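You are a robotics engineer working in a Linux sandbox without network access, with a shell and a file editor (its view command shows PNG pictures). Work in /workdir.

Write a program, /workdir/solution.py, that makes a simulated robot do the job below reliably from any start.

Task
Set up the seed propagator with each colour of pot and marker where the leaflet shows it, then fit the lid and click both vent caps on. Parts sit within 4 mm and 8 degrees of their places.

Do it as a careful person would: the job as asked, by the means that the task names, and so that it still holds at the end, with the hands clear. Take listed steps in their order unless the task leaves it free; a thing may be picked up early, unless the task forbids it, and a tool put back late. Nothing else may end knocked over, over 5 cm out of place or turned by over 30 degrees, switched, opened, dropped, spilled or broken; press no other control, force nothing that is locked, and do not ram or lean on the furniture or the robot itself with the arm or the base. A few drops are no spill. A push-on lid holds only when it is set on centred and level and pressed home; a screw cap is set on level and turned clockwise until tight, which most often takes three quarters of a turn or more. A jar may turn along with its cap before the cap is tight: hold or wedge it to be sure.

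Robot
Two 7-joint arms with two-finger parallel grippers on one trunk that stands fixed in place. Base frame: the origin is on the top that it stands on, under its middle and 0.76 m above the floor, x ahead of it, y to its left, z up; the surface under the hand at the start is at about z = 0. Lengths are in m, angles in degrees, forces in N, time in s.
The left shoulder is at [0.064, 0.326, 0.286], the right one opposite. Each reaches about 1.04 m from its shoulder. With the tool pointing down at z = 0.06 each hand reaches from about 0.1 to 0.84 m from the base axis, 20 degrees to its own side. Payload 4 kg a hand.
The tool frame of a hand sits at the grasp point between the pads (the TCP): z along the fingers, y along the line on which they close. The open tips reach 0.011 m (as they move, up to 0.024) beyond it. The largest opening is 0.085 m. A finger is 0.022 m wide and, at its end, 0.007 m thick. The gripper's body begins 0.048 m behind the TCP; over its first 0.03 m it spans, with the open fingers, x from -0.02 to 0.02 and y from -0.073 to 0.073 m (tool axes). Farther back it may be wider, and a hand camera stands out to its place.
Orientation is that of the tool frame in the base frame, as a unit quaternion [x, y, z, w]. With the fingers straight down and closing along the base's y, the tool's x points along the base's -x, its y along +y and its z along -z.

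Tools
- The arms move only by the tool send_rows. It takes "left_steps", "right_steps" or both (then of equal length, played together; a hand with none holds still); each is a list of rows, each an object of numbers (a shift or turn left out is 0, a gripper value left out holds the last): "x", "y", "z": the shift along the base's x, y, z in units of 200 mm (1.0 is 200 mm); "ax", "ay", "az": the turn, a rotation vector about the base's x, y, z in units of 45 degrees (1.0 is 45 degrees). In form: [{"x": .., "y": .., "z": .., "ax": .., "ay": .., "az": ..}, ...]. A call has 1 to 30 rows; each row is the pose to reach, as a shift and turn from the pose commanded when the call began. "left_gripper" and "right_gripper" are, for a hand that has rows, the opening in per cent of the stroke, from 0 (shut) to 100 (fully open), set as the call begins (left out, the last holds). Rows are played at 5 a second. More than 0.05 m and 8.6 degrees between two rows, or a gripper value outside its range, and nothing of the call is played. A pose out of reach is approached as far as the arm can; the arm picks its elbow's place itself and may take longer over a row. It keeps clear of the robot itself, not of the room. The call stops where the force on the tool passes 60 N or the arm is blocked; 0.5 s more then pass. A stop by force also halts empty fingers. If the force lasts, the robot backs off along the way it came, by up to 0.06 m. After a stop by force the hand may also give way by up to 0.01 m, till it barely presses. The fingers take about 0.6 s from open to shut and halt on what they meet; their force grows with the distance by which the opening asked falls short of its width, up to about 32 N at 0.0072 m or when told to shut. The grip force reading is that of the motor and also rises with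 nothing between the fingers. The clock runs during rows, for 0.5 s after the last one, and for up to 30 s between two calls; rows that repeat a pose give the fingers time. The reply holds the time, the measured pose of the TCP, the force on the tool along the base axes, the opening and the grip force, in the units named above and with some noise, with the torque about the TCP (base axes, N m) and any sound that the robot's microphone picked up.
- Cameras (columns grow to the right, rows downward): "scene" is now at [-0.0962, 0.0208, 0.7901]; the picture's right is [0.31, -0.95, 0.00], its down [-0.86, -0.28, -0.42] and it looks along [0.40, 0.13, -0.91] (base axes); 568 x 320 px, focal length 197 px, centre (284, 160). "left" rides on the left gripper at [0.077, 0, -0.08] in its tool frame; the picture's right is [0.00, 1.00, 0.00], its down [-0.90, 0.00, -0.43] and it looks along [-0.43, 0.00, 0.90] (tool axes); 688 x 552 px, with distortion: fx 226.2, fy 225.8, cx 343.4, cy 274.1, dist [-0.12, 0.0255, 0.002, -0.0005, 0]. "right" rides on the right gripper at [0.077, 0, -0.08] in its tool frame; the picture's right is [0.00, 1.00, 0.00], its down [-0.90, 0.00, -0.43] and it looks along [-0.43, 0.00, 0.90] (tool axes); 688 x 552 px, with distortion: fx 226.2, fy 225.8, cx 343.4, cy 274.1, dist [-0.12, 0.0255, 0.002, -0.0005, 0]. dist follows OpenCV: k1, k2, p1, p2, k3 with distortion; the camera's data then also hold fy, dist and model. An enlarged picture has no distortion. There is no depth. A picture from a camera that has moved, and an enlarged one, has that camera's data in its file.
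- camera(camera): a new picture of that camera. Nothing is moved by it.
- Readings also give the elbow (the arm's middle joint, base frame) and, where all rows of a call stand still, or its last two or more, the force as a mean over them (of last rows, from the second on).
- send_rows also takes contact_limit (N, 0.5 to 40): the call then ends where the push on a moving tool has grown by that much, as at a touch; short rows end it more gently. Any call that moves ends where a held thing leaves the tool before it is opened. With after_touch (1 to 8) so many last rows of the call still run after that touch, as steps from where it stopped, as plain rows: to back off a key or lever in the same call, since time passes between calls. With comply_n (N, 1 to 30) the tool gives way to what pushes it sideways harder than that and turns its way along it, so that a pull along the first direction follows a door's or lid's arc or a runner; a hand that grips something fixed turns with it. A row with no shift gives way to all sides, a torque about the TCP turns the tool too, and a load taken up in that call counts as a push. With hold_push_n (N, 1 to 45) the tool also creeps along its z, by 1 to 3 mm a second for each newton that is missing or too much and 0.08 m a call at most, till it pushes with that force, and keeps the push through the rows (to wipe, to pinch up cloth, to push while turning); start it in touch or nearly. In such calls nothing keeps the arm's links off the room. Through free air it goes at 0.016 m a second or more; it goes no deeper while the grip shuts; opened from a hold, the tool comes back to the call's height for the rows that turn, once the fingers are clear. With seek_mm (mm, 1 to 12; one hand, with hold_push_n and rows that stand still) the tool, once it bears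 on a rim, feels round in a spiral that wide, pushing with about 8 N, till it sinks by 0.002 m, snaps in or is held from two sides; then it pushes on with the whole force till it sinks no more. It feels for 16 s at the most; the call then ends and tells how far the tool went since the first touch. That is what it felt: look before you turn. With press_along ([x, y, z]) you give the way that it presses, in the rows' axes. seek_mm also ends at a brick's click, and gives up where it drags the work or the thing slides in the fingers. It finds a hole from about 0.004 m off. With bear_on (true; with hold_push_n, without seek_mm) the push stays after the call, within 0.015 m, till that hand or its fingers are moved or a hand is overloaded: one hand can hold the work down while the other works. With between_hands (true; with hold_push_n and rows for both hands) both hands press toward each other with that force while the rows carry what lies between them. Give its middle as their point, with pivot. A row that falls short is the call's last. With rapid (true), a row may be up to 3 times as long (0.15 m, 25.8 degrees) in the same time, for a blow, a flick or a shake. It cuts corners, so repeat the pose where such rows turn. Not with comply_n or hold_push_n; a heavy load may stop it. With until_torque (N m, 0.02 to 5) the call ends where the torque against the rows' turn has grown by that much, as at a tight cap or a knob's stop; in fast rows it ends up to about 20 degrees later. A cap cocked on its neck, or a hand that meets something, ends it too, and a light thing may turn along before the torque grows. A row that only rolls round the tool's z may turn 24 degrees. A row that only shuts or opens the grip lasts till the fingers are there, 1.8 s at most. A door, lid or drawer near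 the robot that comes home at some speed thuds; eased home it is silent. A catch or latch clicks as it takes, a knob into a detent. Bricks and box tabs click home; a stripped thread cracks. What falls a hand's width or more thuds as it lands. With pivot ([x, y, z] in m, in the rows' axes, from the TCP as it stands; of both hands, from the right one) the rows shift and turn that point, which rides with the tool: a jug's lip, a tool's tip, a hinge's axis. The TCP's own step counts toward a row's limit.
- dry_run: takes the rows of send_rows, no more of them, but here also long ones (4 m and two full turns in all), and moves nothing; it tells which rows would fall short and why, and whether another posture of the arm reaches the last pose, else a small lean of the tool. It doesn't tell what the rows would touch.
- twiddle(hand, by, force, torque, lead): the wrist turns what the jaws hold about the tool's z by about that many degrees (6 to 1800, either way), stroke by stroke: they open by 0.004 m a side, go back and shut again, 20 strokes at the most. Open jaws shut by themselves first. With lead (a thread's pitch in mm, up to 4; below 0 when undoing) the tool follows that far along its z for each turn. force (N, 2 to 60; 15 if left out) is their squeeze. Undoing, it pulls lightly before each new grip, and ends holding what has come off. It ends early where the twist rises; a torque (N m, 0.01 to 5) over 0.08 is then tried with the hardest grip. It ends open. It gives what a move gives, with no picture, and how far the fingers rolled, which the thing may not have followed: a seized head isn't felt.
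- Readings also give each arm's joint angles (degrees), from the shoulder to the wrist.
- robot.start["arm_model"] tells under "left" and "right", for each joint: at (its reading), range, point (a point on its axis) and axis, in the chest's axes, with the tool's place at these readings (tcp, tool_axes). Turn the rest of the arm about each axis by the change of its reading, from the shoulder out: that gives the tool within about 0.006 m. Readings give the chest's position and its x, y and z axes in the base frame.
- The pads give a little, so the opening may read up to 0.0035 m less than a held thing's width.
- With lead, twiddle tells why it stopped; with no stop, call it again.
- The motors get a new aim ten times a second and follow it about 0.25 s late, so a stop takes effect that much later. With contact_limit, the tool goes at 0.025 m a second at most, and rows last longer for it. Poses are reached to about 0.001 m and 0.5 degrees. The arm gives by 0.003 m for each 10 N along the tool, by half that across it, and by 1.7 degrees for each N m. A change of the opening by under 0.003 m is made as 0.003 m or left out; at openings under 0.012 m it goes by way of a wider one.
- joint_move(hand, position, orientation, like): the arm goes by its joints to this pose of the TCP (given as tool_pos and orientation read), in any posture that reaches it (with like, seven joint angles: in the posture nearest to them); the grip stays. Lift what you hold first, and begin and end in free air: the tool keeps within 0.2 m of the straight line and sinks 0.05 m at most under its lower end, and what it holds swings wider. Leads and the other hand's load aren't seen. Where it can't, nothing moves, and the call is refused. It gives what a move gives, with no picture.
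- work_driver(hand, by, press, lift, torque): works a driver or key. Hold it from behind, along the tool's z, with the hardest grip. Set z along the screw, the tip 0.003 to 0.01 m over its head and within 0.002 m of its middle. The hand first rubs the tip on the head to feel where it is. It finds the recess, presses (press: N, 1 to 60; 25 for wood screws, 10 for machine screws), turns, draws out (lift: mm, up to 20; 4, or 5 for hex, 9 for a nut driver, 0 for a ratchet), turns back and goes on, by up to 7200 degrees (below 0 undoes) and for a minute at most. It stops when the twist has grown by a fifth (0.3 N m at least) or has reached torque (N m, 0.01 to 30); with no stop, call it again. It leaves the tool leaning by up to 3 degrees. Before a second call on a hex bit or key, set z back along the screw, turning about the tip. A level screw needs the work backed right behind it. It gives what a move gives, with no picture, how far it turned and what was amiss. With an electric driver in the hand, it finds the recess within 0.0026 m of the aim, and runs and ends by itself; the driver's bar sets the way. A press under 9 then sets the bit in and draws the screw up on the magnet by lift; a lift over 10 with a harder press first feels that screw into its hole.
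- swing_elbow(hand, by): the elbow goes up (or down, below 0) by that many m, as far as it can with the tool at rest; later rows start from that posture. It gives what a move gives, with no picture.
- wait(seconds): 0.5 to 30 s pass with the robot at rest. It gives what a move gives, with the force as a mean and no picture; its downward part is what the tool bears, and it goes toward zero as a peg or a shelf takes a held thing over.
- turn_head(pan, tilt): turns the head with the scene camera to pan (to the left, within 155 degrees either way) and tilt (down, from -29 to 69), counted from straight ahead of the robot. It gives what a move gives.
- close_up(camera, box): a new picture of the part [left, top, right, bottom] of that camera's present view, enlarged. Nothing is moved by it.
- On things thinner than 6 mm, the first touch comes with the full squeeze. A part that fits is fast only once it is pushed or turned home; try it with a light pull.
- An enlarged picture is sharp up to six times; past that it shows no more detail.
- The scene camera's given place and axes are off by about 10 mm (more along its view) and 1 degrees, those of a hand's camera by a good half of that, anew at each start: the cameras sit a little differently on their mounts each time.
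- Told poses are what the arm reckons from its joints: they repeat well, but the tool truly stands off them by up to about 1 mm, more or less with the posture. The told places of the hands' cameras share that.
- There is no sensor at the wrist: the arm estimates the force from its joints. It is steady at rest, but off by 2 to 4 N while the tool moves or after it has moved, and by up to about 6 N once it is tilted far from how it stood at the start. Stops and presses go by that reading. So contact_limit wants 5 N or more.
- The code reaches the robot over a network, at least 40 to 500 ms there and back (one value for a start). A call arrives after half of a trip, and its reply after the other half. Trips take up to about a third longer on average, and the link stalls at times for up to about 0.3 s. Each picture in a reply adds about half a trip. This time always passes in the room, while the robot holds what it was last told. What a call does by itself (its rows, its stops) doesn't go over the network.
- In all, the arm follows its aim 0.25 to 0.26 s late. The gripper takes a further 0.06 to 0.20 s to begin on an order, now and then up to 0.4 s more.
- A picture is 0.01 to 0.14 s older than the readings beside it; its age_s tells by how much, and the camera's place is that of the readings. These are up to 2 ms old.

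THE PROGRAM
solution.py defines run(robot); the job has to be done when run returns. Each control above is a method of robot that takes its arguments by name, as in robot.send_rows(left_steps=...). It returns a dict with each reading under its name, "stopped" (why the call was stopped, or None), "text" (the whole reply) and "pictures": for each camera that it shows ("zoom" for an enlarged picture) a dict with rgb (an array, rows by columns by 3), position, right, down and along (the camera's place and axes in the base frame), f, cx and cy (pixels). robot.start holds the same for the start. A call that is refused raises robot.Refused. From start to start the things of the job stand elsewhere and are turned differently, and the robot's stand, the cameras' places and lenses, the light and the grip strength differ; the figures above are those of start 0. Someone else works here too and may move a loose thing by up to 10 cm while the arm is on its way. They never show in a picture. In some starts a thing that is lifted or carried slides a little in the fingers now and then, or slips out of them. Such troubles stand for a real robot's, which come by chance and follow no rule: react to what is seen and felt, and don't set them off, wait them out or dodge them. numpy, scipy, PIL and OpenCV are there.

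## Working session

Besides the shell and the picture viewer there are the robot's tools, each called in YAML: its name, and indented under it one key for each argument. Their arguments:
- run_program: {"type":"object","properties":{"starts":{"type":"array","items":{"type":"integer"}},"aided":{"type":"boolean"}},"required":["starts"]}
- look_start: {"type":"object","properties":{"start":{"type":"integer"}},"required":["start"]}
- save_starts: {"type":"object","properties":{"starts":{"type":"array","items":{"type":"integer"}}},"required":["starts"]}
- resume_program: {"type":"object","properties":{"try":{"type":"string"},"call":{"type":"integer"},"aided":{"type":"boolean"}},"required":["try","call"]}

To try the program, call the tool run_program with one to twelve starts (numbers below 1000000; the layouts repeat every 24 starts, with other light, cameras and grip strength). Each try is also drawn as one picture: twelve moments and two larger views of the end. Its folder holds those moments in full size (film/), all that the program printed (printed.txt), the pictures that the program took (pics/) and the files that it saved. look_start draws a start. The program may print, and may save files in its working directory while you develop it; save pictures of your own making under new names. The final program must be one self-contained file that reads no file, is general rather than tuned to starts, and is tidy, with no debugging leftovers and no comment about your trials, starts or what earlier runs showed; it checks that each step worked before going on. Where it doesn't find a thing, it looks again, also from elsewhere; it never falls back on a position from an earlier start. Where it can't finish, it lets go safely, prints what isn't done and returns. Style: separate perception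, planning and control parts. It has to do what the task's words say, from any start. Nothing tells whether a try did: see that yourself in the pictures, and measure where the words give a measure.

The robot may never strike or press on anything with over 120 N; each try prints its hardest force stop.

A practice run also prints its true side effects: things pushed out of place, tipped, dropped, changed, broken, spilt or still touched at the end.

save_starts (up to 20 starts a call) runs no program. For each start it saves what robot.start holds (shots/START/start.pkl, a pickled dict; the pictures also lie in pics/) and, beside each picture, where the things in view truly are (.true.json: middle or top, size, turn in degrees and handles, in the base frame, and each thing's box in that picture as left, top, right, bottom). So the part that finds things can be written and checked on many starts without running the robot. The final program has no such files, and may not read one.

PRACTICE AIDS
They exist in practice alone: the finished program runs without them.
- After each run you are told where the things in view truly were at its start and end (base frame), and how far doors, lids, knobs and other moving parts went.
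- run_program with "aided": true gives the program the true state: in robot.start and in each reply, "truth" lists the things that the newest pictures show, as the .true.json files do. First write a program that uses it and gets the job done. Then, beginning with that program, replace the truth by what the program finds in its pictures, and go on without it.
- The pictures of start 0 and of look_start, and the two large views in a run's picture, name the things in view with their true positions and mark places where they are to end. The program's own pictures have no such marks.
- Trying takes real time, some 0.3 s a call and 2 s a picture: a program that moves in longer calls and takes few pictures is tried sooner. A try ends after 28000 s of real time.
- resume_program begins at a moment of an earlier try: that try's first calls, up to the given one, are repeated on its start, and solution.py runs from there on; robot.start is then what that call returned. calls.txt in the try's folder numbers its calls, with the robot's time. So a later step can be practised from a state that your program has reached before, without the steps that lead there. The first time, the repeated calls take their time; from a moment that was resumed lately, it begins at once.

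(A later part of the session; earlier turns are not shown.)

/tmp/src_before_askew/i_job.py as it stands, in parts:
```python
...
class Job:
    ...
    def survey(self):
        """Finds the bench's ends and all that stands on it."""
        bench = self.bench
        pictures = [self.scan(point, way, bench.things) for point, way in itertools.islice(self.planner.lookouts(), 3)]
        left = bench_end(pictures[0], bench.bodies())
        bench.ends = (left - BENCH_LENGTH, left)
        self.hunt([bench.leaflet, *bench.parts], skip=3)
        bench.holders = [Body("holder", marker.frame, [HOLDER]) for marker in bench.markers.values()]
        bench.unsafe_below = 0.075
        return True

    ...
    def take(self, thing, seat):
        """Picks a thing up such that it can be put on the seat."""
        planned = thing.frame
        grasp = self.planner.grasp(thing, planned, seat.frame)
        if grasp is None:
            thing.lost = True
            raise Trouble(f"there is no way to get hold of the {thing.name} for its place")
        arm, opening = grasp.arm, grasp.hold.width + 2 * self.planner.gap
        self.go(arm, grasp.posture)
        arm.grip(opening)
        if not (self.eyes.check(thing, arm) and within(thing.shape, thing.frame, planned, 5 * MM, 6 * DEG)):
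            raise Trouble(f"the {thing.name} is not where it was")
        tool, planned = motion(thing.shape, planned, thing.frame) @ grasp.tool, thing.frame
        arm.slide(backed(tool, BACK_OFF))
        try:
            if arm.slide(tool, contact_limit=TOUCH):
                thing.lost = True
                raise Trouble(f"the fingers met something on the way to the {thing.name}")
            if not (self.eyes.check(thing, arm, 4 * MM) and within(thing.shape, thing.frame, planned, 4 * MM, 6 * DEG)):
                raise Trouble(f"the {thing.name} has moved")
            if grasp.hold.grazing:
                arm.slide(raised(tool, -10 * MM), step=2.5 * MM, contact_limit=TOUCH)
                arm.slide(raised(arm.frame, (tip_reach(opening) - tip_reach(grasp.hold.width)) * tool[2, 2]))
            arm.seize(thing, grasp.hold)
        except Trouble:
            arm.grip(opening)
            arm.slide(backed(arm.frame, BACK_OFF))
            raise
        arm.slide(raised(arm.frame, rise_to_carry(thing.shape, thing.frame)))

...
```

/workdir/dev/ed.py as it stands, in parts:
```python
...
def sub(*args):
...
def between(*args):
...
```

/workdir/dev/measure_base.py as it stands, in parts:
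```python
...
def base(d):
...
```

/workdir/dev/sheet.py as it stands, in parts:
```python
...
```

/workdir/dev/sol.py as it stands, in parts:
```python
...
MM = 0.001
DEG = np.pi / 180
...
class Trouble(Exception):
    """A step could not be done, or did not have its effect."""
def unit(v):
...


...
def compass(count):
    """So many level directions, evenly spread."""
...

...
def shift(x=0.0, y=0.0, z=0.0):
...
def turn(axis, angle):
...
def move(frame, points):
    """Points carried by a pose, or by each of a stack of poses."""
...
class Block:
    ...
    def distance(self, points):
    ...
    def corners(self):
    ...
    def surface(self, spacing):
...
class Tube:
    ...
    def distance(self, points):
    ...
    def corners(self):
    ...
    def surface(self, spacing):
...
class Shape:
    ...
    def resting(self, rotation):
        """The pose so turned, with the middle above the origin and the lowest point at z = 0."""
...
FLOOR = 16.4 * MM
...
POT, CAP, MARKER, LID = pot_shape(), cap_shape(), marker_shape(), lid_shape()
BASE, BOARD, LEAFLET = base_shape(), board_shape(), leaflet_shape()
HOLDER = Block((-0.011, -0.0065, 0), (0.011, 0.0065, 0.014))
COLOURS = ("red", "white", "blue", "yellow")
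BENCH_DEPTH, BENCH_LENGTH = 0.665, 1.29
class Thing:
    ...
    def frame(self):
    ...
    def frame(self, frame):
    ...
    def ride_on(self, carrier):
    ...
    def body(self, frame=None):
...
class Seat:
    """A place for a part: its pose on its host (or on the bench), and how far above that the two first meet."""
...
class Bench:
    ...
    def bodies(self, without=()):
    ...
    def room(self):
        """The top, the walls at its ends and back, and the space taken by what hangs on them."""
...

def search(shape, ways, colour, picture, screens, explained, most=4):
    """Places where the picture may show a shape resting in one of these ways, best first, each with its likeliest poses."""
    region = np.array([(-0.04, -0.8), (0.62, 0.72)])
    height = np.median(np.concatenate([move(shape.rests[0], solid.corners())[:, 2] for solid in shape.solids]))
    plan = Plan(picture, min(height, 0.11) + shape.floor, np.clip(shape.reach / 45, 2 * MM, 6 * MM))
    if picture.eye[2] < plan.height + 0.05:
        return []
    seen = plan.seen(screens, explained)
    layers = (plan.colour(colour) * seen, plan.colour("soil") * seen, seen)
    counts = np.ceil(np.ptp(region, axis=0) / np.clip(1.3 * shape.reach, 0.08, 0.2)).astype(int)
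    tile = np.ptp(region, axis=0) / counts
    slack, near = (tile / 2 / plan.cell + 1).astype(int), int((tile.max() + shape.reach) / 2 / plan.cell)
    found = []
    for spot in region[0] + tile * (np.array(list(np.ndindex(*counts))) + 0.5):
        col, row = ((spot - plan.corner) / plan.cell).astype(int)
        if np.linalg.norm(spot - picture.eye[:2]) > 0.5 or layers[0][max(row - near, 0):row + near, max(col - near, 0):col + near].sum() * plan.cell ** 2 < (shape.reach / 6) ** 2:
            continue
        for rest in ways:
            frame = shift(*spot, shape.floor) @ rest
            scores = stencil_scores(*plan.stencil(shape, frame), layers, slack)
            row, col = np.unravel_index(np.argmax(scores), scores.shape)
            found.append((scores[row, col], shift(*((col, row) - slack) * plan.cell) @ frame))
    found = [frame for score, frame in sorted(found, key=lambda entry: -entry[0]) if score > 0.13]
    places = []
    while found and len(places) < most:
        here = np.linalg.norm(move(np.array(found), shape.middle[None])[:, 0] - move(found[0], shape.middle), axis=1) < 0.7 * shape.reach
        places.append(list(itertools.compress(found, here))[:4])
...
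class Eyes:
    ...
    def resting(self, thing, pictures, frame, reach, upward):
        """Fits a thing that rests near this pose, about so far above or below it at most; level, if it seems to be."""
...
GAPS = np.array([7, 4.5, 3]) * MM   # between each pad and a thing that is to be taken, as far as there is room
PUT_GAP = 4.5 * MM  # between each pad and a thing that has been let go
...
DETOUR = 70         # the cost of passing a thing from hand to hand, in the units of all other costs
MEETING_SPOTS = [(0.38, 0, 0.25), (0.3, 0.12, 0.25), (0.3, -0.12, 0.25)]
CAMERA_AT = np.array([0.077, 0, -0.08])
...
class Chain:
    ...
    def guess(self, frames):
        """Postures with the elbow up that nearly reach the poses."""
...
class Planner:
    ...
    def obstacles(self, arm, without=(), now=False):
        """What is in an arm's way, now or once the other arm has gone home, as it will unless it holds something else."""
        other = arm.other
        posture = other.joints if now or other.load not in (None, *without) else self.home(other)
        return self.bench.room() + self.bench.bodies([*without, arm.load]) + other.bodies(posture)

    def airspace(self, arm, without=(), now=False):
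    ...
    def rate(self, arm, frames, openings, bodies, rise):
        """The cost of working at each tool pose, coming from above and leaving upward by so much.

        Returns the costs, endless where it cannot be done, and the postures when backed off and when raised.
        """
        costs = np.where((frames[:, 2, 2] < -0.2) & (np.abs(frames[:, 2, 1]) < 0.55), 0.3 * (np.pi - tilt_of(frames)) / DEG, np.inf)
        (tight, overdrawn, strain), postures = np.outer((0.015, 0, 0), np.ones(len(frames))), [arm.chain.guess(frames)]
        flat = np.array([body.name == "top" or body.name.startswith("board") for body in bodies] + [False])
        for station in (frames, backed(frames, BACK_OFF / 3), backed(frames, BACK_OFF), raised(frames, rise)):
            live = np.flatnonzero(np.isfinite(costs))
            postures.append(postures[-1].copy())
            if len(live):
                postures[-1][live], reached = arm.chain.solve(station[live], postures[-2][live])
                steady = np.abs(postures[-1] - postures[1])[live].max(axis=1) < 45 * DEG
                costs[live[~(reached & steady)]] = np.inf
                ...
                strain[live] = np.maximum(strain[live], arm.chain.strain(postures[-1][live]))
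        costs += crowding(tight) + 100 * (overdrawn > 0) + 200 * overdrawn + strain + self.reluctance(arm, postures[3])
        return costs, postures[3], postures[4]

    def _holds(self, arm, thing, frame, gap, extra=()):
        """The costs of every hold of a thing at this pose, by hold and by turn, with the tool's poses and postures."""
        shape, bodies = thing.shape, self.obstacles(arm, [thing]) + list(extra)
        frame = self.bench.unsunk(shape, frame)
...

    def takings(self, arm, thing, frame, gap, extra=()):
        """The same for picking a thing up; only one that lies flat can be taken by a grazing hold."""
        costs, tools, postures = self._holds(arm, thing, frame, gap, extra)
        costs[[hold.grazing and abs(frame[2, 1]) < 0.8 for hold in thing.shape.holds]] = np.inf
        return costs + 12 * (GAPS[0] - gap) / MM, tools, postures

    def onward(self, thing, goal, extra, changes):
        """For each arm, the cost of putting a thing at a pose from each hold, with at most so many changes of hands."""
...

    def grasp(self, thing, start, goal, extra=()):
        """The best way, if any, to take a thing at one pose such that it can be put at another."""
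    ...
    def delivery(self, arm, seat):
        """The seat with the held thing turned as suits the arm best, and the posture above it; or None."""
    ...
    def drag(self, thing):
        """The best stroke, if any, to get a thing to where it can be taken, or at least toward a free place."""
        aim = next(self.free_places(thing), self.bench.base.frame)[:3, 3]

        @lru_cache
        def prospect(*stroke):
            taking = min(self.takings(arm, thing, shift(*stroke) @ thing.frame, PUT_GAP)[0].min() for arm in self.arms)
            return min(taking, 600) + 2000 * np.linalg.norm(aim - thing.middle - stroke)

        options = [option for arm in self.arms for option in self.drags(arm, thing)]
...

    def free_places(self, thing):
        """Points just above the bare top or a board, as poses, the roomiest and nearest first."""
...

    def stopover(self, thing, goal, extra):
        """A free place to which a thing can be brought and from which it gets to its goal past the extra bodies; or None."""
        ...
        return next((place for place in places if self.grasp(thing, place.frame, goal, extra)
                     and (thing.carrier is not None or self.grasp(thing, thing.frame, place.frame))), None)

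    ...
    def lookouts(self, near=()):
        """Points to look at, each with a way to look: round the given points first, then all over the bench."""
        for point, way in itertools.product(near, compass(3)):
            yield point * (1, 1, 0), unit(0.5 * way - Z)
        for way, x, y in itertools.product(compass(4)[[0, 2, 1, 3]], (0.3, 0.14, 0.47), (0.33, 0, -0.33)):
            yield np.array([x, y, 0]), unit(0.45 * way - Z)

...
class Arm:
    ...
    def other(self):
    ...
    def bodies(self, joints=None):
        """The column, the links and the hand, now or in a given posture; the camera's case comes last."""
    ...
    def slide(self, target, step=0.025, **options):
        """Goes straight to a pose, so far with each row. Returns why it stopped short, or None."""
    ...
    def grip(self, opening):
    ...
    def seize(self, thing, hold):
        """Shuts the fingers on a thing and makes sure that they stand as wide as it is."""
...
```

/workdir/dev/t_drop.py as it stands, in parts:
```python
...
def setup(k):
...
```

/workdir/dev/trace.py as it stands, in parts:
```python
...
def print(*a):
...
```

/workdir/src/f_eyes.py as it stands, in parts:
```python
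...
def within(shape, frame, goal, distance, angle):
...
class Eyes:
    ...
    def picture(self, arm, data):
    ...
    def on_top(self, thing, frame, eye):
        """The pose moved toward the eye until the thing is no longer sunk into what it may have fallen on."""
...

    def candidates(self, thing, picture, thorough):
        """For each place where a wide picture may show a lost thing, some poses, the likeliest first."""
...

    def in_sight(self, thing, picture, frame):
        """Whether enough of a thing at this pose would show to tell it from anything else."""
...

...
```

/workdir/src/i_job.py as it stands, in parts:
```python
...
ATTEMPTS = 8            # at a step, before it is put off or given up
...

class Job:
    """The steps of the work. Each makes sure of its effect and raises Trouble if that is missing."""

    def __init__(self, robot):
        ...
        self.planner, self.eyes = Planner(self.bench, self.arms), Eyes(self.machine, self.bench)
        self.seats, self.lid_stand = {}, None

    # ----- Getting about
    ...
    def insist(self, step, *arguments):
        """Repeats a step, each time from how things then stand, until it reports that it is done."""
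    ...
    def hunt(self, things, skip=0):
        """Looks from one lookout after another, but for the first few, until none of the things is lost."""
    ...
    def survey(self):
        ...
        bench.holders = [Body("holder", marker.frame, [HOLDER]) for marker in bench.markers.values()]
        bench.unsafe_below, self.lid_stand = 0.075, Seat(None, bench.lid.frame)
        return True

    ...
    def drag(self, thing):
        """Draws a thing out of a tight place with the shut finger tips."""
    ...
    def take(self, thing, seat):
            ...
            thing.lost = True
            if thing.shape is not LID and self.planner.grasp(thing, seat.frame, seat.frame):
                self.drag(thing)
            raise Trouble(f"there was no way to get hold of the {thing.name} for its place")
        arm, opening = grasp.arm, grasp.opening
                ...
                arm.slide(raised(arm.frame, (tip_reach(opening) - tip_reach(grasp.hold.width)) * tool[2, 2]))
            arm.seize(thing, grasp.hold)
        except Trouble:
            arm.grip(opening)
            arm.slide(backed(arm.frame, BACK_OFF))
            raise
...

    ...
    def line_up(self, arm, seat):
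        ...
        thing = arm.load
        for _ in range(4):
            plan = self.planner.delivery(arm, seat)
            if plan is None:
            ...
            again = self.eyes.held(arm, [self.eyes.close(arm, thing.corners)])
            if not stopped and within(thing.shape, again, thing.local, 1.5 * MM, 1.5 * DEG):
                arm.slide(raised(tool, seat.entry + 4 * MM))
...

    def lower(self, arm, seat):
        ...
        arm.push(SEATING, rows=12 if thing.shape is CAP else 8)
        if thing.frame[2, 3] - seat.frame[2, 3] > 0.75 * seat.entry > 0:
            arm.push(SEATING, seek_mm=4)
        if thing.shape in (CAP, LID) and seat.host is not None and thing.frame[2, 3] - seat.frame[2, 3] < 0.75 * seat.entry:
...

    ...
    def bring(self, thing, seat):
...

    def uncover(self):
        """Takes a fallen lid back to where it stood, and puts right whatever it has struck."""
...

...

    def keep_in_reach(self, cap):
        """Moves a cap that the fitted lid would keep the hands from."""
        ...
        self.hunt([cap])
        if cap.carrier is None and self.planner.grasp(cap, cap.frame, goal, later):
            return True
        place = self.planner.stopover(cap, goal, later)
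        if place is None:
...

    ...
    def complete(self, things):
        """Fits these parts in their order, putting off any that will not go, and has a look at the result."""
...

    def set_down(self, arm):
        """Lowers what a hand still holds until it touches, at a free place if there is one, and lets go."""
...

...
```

```bash
cd /workdir && cat > dev/t_base.py <<'E'
"""markers flat on the base's floor: what has to go before they can be taken?"""
import sys;sys.path.insert(0,'/workdir/dev')
from t_drop import *
import collections
def incase(i):
    rng=np.random.default_rng(i);j,b,seats=setup(i%24)
    if any(t.frame is None for t in b.parts+[b.base]): return None
    order=list(seats);idx=4+rng.integers(4);th=order[idx]
    for t in order[:idx]: t.frame=seats[t].frame
    S0=np.concatenate([s.surface(.004) for s in th.shape.hull]);bodies=b.bodies([th]+b.boards)
    for _ in range(3000):
        T=b.base.frame@shift(rng.uniform(-.09,.09),rng.uniform(-.11,.11),FLOOR+.0005)@th.shape.resting(turn(Z,rng.uniform(0,7))@turn(X,90*DEG))
        if min(o.distance(move(T,S0)).min() for o in bodies)>.0002: break
    th.frame=T;return j,b,seats,th
def cost(j,th,gone):
    keep={t:t.local for t in gone}
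    for t in gone: t.local=None
    c=min(j.planner.takings(a,th,th.frame,g)[0].min() for a in j.arms for g in GAPS[1:])
    for t in gone: t.local=keep[t]
    return round(min(c,999))
def work(i):
    c=incase(i)
    if c is None: return None
    j,b,seats,th=c
    return i,cost(j,th,[]),cost(j,th,list(b.pots.values())),cost(j,th,[t for t in b.contents if t is not th])
if __name__=='__main__':
    res=np.array([r for r in Pool(2).map(work,range(int(sys.argv[1])),1) if r])
    for k,n in enumerate(('as is','no pots','empty')): print(n,np.histogram(res[:,k+1],[0,200,300,998,1000])[0])
    print(res[res[:,3]>300].tolist())
E
python3 dev/t_base.py 100; python3 dev/where.py 015_start137,597,"blue marker" 015_start137,460,"blue marker"; grep -h -A3 "near" runs/01[345]*/log.txt | grep -A2 "near.* 14\.[0-9]" | grep -c "push 22"; grep -h seek runs/01[345]*/log.txt | cut -c1-150 | head
```

```text
as is [10  3 12 75]
no pots [60  5 22 13]
empty [92  1  3  4]
[[11, 380, 373, 373], [16, 999, 999, 999], [34, 999, 368, 368], [46, 999, 999, 999], [56, 999, 314, 314], [94, 999, 999, 999], [95, 999, 999, 999]]
015_start137 597 blue marker [0.293, -0.052, 0.018] 90 -10.0
015_start137 460 blue marker [0.293, -0.052, 0.018] 90 -10.0
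22
[528 946s 1102r]   push 10 {'seek_mm': 4} [-1.   3.4 -0.5  1.5  0.2  0.2] [-2.0, 2.0, -2.2]
```

View /tmp/a.png

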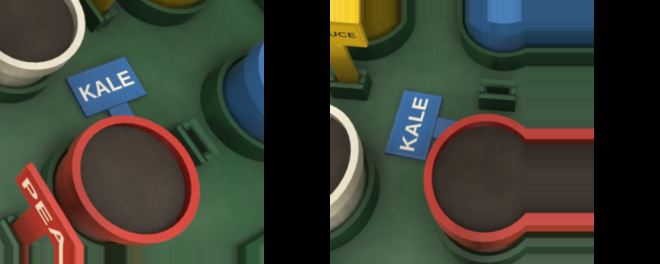

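```bash
cd /workdir && cat > /tmp/e.py <<'E'
import sys;sys.path.insert(0,'/workdir/dev')
from ed import *
# ---- perception: higher floors, boards
sub('def search(shape, ways, colour, picture, screens, explained, most=4):','def search(shape, ways, floor, colour, picture, screens, explained, most=4):',
'''may show a shape resting in one of these ways, best first''','''may show a shape resting in one of these ways at that height, best first''',
'min(height, 0.11) + shape.floor,','min(height, 0.11) + floor,','frame = shift(*spot, shape.floor) @ rest','frame = shift(*spot, floor) @ rest')
between('src/f_eyes.py','    def candidates(','    def in_sight(','''    def places(self, thing, picture, thorough):
        """For each place where a wide picture may show a lost thing, the poses in which its outline suits."""
        bench, shape = self.bench, thing.shape
        known = [other for other in bench.things if not other.lost]
        alike = [other.body() for other in known if other.colour == thing.colour or other is bench.leaflet
                 or (other is bench.lid and thing.colour == "white")]
        screens = [other.body() for other in known if other not in bench.boards]
        levels = [(shape.floor, shape.rests + shape.slants * thorough)]
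        levels += [(floor, shape.rests) for floor in PERCHES if thorough and shape.reach < 0.1]
        for floor, ways in levels:
            for place in search(shape, ways, floor, thing.colour, picture, screens, alike):
                if shape is BASE:
                    place += [frame @ turn(Z, np.pi) for frame in place[:2]]
                if shape.round:
                    middle = shift(*move(place[0], shape.middle)[:2], floor)
                    place += [middle @ rest for rest in shape.rests if abs(rest[2, 2]) > 0.999]
                yield [self.on_top(thing, frame, picture.eye) for frame in place]

    def candidates(self, thing, picture, thorough):
        """Those of the places where its edges suit too, each with some poses, the likeliest first."""
        shape = thing.shape
        for place in self.places(thing, picture, thorough):
            guesses = [self.resting(thing, [picture], frame, max(shape.reach / 8, 8 * MM), shape.floor + MM) for frame in place]
            guesses.sort(key=lambda guess: -guess.quality)
            if guesses[0].quality > 0.35 and self.in_sight(thing, picture, guesses[0].frame):
                yield [guess.frame for guess in guesses] + place

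''')
sub('''COLOURS = ("red"''','''PERCHES = (0.035, 0.07, 0.115)  # heights at which a fallen part may be caught: by the rings, the pots, the lid
COLOURS = ("red"''',
'''        for point, way in itertools.product(near, compass(3)):
            yield point * (1, 1, 0), unit(0.5 * way - Z)
''','''        for way, point in itertools.product([0 * Z, *compass(3)], near):
            yield point * (1, 1, 0), unit(0.5 * way - Z)
''',
# ---- planning
'100 * (overdrawn > 0) + 200 * overdrawn','CRAMPED * (overdrawn > 0) + 200 * overdrawn',
'''MEETING_SPOTS =''','''CRAMPED = 400       # the cost of working with less than the usual margins
MEETING_SPOTS =''',
'''        return self.bench.room() + self.bench.bodies([*without, arm.load]) + other.bodies(posture)
''','''        riders = [cap for cap in self.bench.caps if cap.carrier is not None and cap.carrier is arm.load]
        return self.bench.room() + self.bench.bodies([*without, arm.load, *riders]) + other.bodies(posture)
''',
'def _holds(self, arm, thing, frame, gap, extra=()):','def _holds(self, arm, thing, frame, gap, extra=(), without=()):',
'self.obstacles(arm, [thing]) + list(extra)','self.obstacles(arm, [thing, *without]) + list(extra)',
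'def takings(self, arm, thing, frame, gap, extra=()):','def takings(self, arm, thing, frame, gap, extra=(), without=()):',
'self._holds(arm, thing, frame, gap, extra)\n','self._holds(arm, thing, frame, gap, extra, without)\n',
'''    def onward(self''','''    def effort(self, thing, frame, without=()):
        """The least cost of picking a thing up from a pose, were some other things gone."""
        return min(self.takings(arm, thing, frame, gap, (), without)[0].min() for arm in self.arms for gap in GAPS[1:])

    def blockers(self, thing):
        """The parts that have to be set aside to make room for the hands at a thing; none if that is of no use."""
        bench, limit = self.bench, min(self.effort(thing, thing.frame) - CRAMPED / 2, 2 * CRAMPED)
        movable = [part for part in bench.parts if part is not thing and not part.lost and part.carrier is not bench.lid
                   and (part.shape.round or part.carrier is bench.base) and part.body().distance(thing.middle[None])[0] < 0.12]
        least = self.effort(thing, thing.frame, movable)
        if least >= limit:
            return []
        for part in sorted(movable, key=lambda part: (part.shape.round, -np.linalg.norm(part.middle - thing.middle))):
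            others = [other for other in movable if other is not part]
            if self.effort(thing, thing.frame, others) < least + CRAMPED / 3:
                movable = others
        return movable[::-1]

    def onward(self''',
'''            taking = min(self.takings(arm, thing, shift(*stroke) @ thing.frame, PUT_GAP)[0].min() for arm in self.arms)
            return min(taking, 600) + 2000 * np.linalg.norm(aim - thing.middle - stroke)
''','''            effort = self.effort(thing, shift(*stroke) @ thing.frame)
            return min(effort, 2 * CRAMPED) + 2000 * np.linalg.norm(aim - thing.middle - stroke)
''',
'''        aim = next(self.free_places(thing), self.bench.base.frame)[:3, 3]
''','''        if thing.shape is LID or (thing.shape is MARKER and np.ptp(thing.corners[:, 2]) > 0.045):
            return None
        aim = next(self.free_places(thing), self.bench.base.frame)[:3, 3]
''',
'def stopover(self, thing, goal, extra):','def stopover(self, thing, goal, extra=()):',
'''                     and (thing.carrier is not None or''','''                     and (thing.carrier in self.arms or''',
# ---- job
'''            if thing.shape is not LID and self.planner.grasp(thing, seat.frame, seat.frame):
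                self.drag(thing)
            raise Trouble(f"there was no way''','''            raise Trouble(f"there is no way''',
'''        for _ in range(4):
            plan = self.planner.delivery(arm, seat)''','''        for leeway in (1.5, 2.5, 3, 3):
            plan = self.planner.delivery(arm, seat)''',
'within(thing.shape, again, thing.local, 1.5 * MM, 1.5 * DEG)','within(thing.shape, again, thing.local, leeway * MM, leeway * DEG)',
'''        if thing.frame[2, 3] - seat.frame[2, 3] > 0.75 * seat.entry > 0:
''','''        if thing.frame[2, 3] - seat.frame[2, 3] > (0.75 if thing.shape is CAP else 0.3) * seat.entry > 0:
''',
'''        self.seats, self.lid_stand = {}, None
''','''        self.seats, self.stands = {}, {}
''',
'''        bench.unsafe_below, self.lid_stand = 0.075, Seat(None, bench.lid.frame)
''','''        bench.unsafe_below = 0.075
''',
'''            arm.seize(thing, grasp.hold)
        except Trouble:
            arm.grip(opening)
            arm.slide(backed''','''            self.stands.setdefault(thing, Seat(None, thing.frame, 2 * HOLDER.half[2] * (thing.shape is MARKER)))
            arm.seize(thing, grasp.hold)
        except Trouble:
            arm.grip(opening)
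            arm.slide(backed''',
'''class Job:
''','''class Setback(Exception):
    """The lid is off again, so the work has to be gone through from its start."""


class Job:
''')
between('src/i_job.py','    def uncover(','    def keep_in_reach(','''    def set_aside(self, thing):
        """Takes a round part to a free place, and any other back to where it stood."""
        self.hunt([thing])
        place = self.planner.stopover(thing, self.seats[thing].frame) if thing.shape.round else self.stands[thing]
        if place is None:
            raise Trouble(f"there is no free place for the {thing.name}")
        if thing.carrier is not None or not within(thing.shape, thing.frame, place.frame, 0.03, 10 * DEG):
            self.bring(thing, place)
        return True

    def make_room(self, thing):
        """Has another look at a thing that the hands hardly get at, then clears its surroundings or draws it out."""
        thing.lost = True
        self.hunt([thing])
        effort = self.planner.effort(thing, thing.frame)
        blockers = self.planner.blockers(thing) if effort > CRAMPED else []
        for part in blockers:
            self.insist(self.set_aside, part)
            thing.lost = True
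        if not blockers and effort > CRAMPED * (1 if self.planner.doubt % 2 else 3):
            self.drag(thing)
        self.hunt([thing])

    def install(self, thing):
        seat, lid = self.seats[thing], self.bench.lid
        for arm in self.arms:
            if arm.load is not thing:
                self.set_down(arm)
        if lid.fallen:
            raise Setback
        self.hunt([seat.host, thing])
        if thing.carrier is None and self.planner.effort(thing, thing.frame) > CRAMPED:
            self.make_room(thing)
        if seat.host is lid and lid.carrier is None:
            raise Setback
        if thing.carrier is not seat.host:
            self.bring(thing, seat)
        return True

''')
sub('''        if cap.carrier is None and self.planner.grasp(cap, cap.frame, goal, later):
            return True
''','''        grasp = self.planner.grasp(cap, cap.frame, goal, later) if cap.carrier is None else None
        if cap.carrier is lid or (grasp is not None and grasp.cost < CRAMPED):
            return True
''')
between('src/i_job.py','    def work(','    def set_down(','''    def assemble(self):
        bench = self.bench
        if bench.lid.fallen:
            self.insist(self.set_aside, bench.lid)
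            bench.lid.fallen = False
        self.complete(bench.contents)
        for cap in bench.caps:
            with contextlib.suppress(Trouble):
                self.insist(self.keep_in_reach, cap)
        self.insist(self.install, bench.lid)
        self.complete([bench.lid, *bench.caps])

    def work(self):
        for arm in self.arms:
            self.insist(self.calibrate, arm)
        self.insist(self.survey)
        self.insist(self.read_leaflet)
        for _ in range(ATTEMPTS):
            with contextlib.suppress(Setback):
                return self.assemble()

''')
E
python3 /tmp/e.py && python3 dev/build.py && python3 dev/t_askew.py 015_start132,558,600,"vent cap 2" 015_start137,440,480,"blue marker"; cat > /tmp/bl.py <<'E'
import sys;sys.path.insert(0,'/workdir/dev')
from t_base import *
def work(i):
    j,b,seats,th=incase(i)
    for t in b.contents:
        if t is not th and np.allclose(t.frame,seats[t].frame): t.ride_on(b.base)
    t0=time.time();e=j.planner.effort(th,th.frame);bl=j.planner.blockers(th) if e>CRAMPED else []
    return (i,round(min(e,9999)),[t.name[0]+t.name.split()[1][0] for t in bl],round(min(j.planner.effort(th,th.frame,bl),9999)),[round(min(j.planner.effort(t,t.frame),9999)) for t in bl])
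for r in Pool(2).map(work,range(16)): print(r)
E
python3 /tmp/bl.py
```

```text
015_start132,558,600,vent cap 2 | 562:nozoom!,nozoom!,nozoom! | 566:nozoom!,nozoom!,nozoom!,nozoom! | 569:nozoom!,nozoom!,nozoom! | 573: | 577:nozoom!,nozoom! | 581:nozoom!,nozoom!,nozoom! | 586: | 591: | 594: | 598: 9s
015_start137,440,480,blue marker | 457:miss!,miss!,BAD 55mm 122/90 | 463:miss!,miss,miss,miss,miss!,miss,miss,miss,miss,miss,miss,nozoom,nozoom,miss | 469:miss!,miss!,miss,miss!,OK 3mm 89/90 | 480:nozoom,nozoom,nozoom!,nozoom,nozoom,nozoom,nozoom,nozoom,nozoom,nozoom 23s
(0, 9999, ['bm', 'bp', 'rp'], 140, [32, 34, 34])
(1, 528, ['wp'], 117, [34])
(2, 739, ['wm'], 141, [33])
(3, 9999, ['rp'], 109, [34])
(4, 9999, ['bp', 'wp'], 113, [33, 34])
(5, 9999, ['rp'], 103, [34])
(6, 9999, ['wp', 'rp'], 103, [34, 34])
(7, 9999, ['ym', 'yp', 'wp'], 105, [32, 34, 34])
(8, 116, [], 116, [])
(9, 9999, ['wp', 'rp'], 111, [35, 34])
(10, 654, ['rp'], 117, [34])
(11, 680, [], 680, [])
(12, 9999, ['bp'], 157, [33])
(13, 9999, ['bm', 'bp', 'rp'], 105, [32, 33, 34])
(14, 666, ['wp'], 97, [33])
(15, 9999, ['wp', 'rp'], 113, [34, 34])
```

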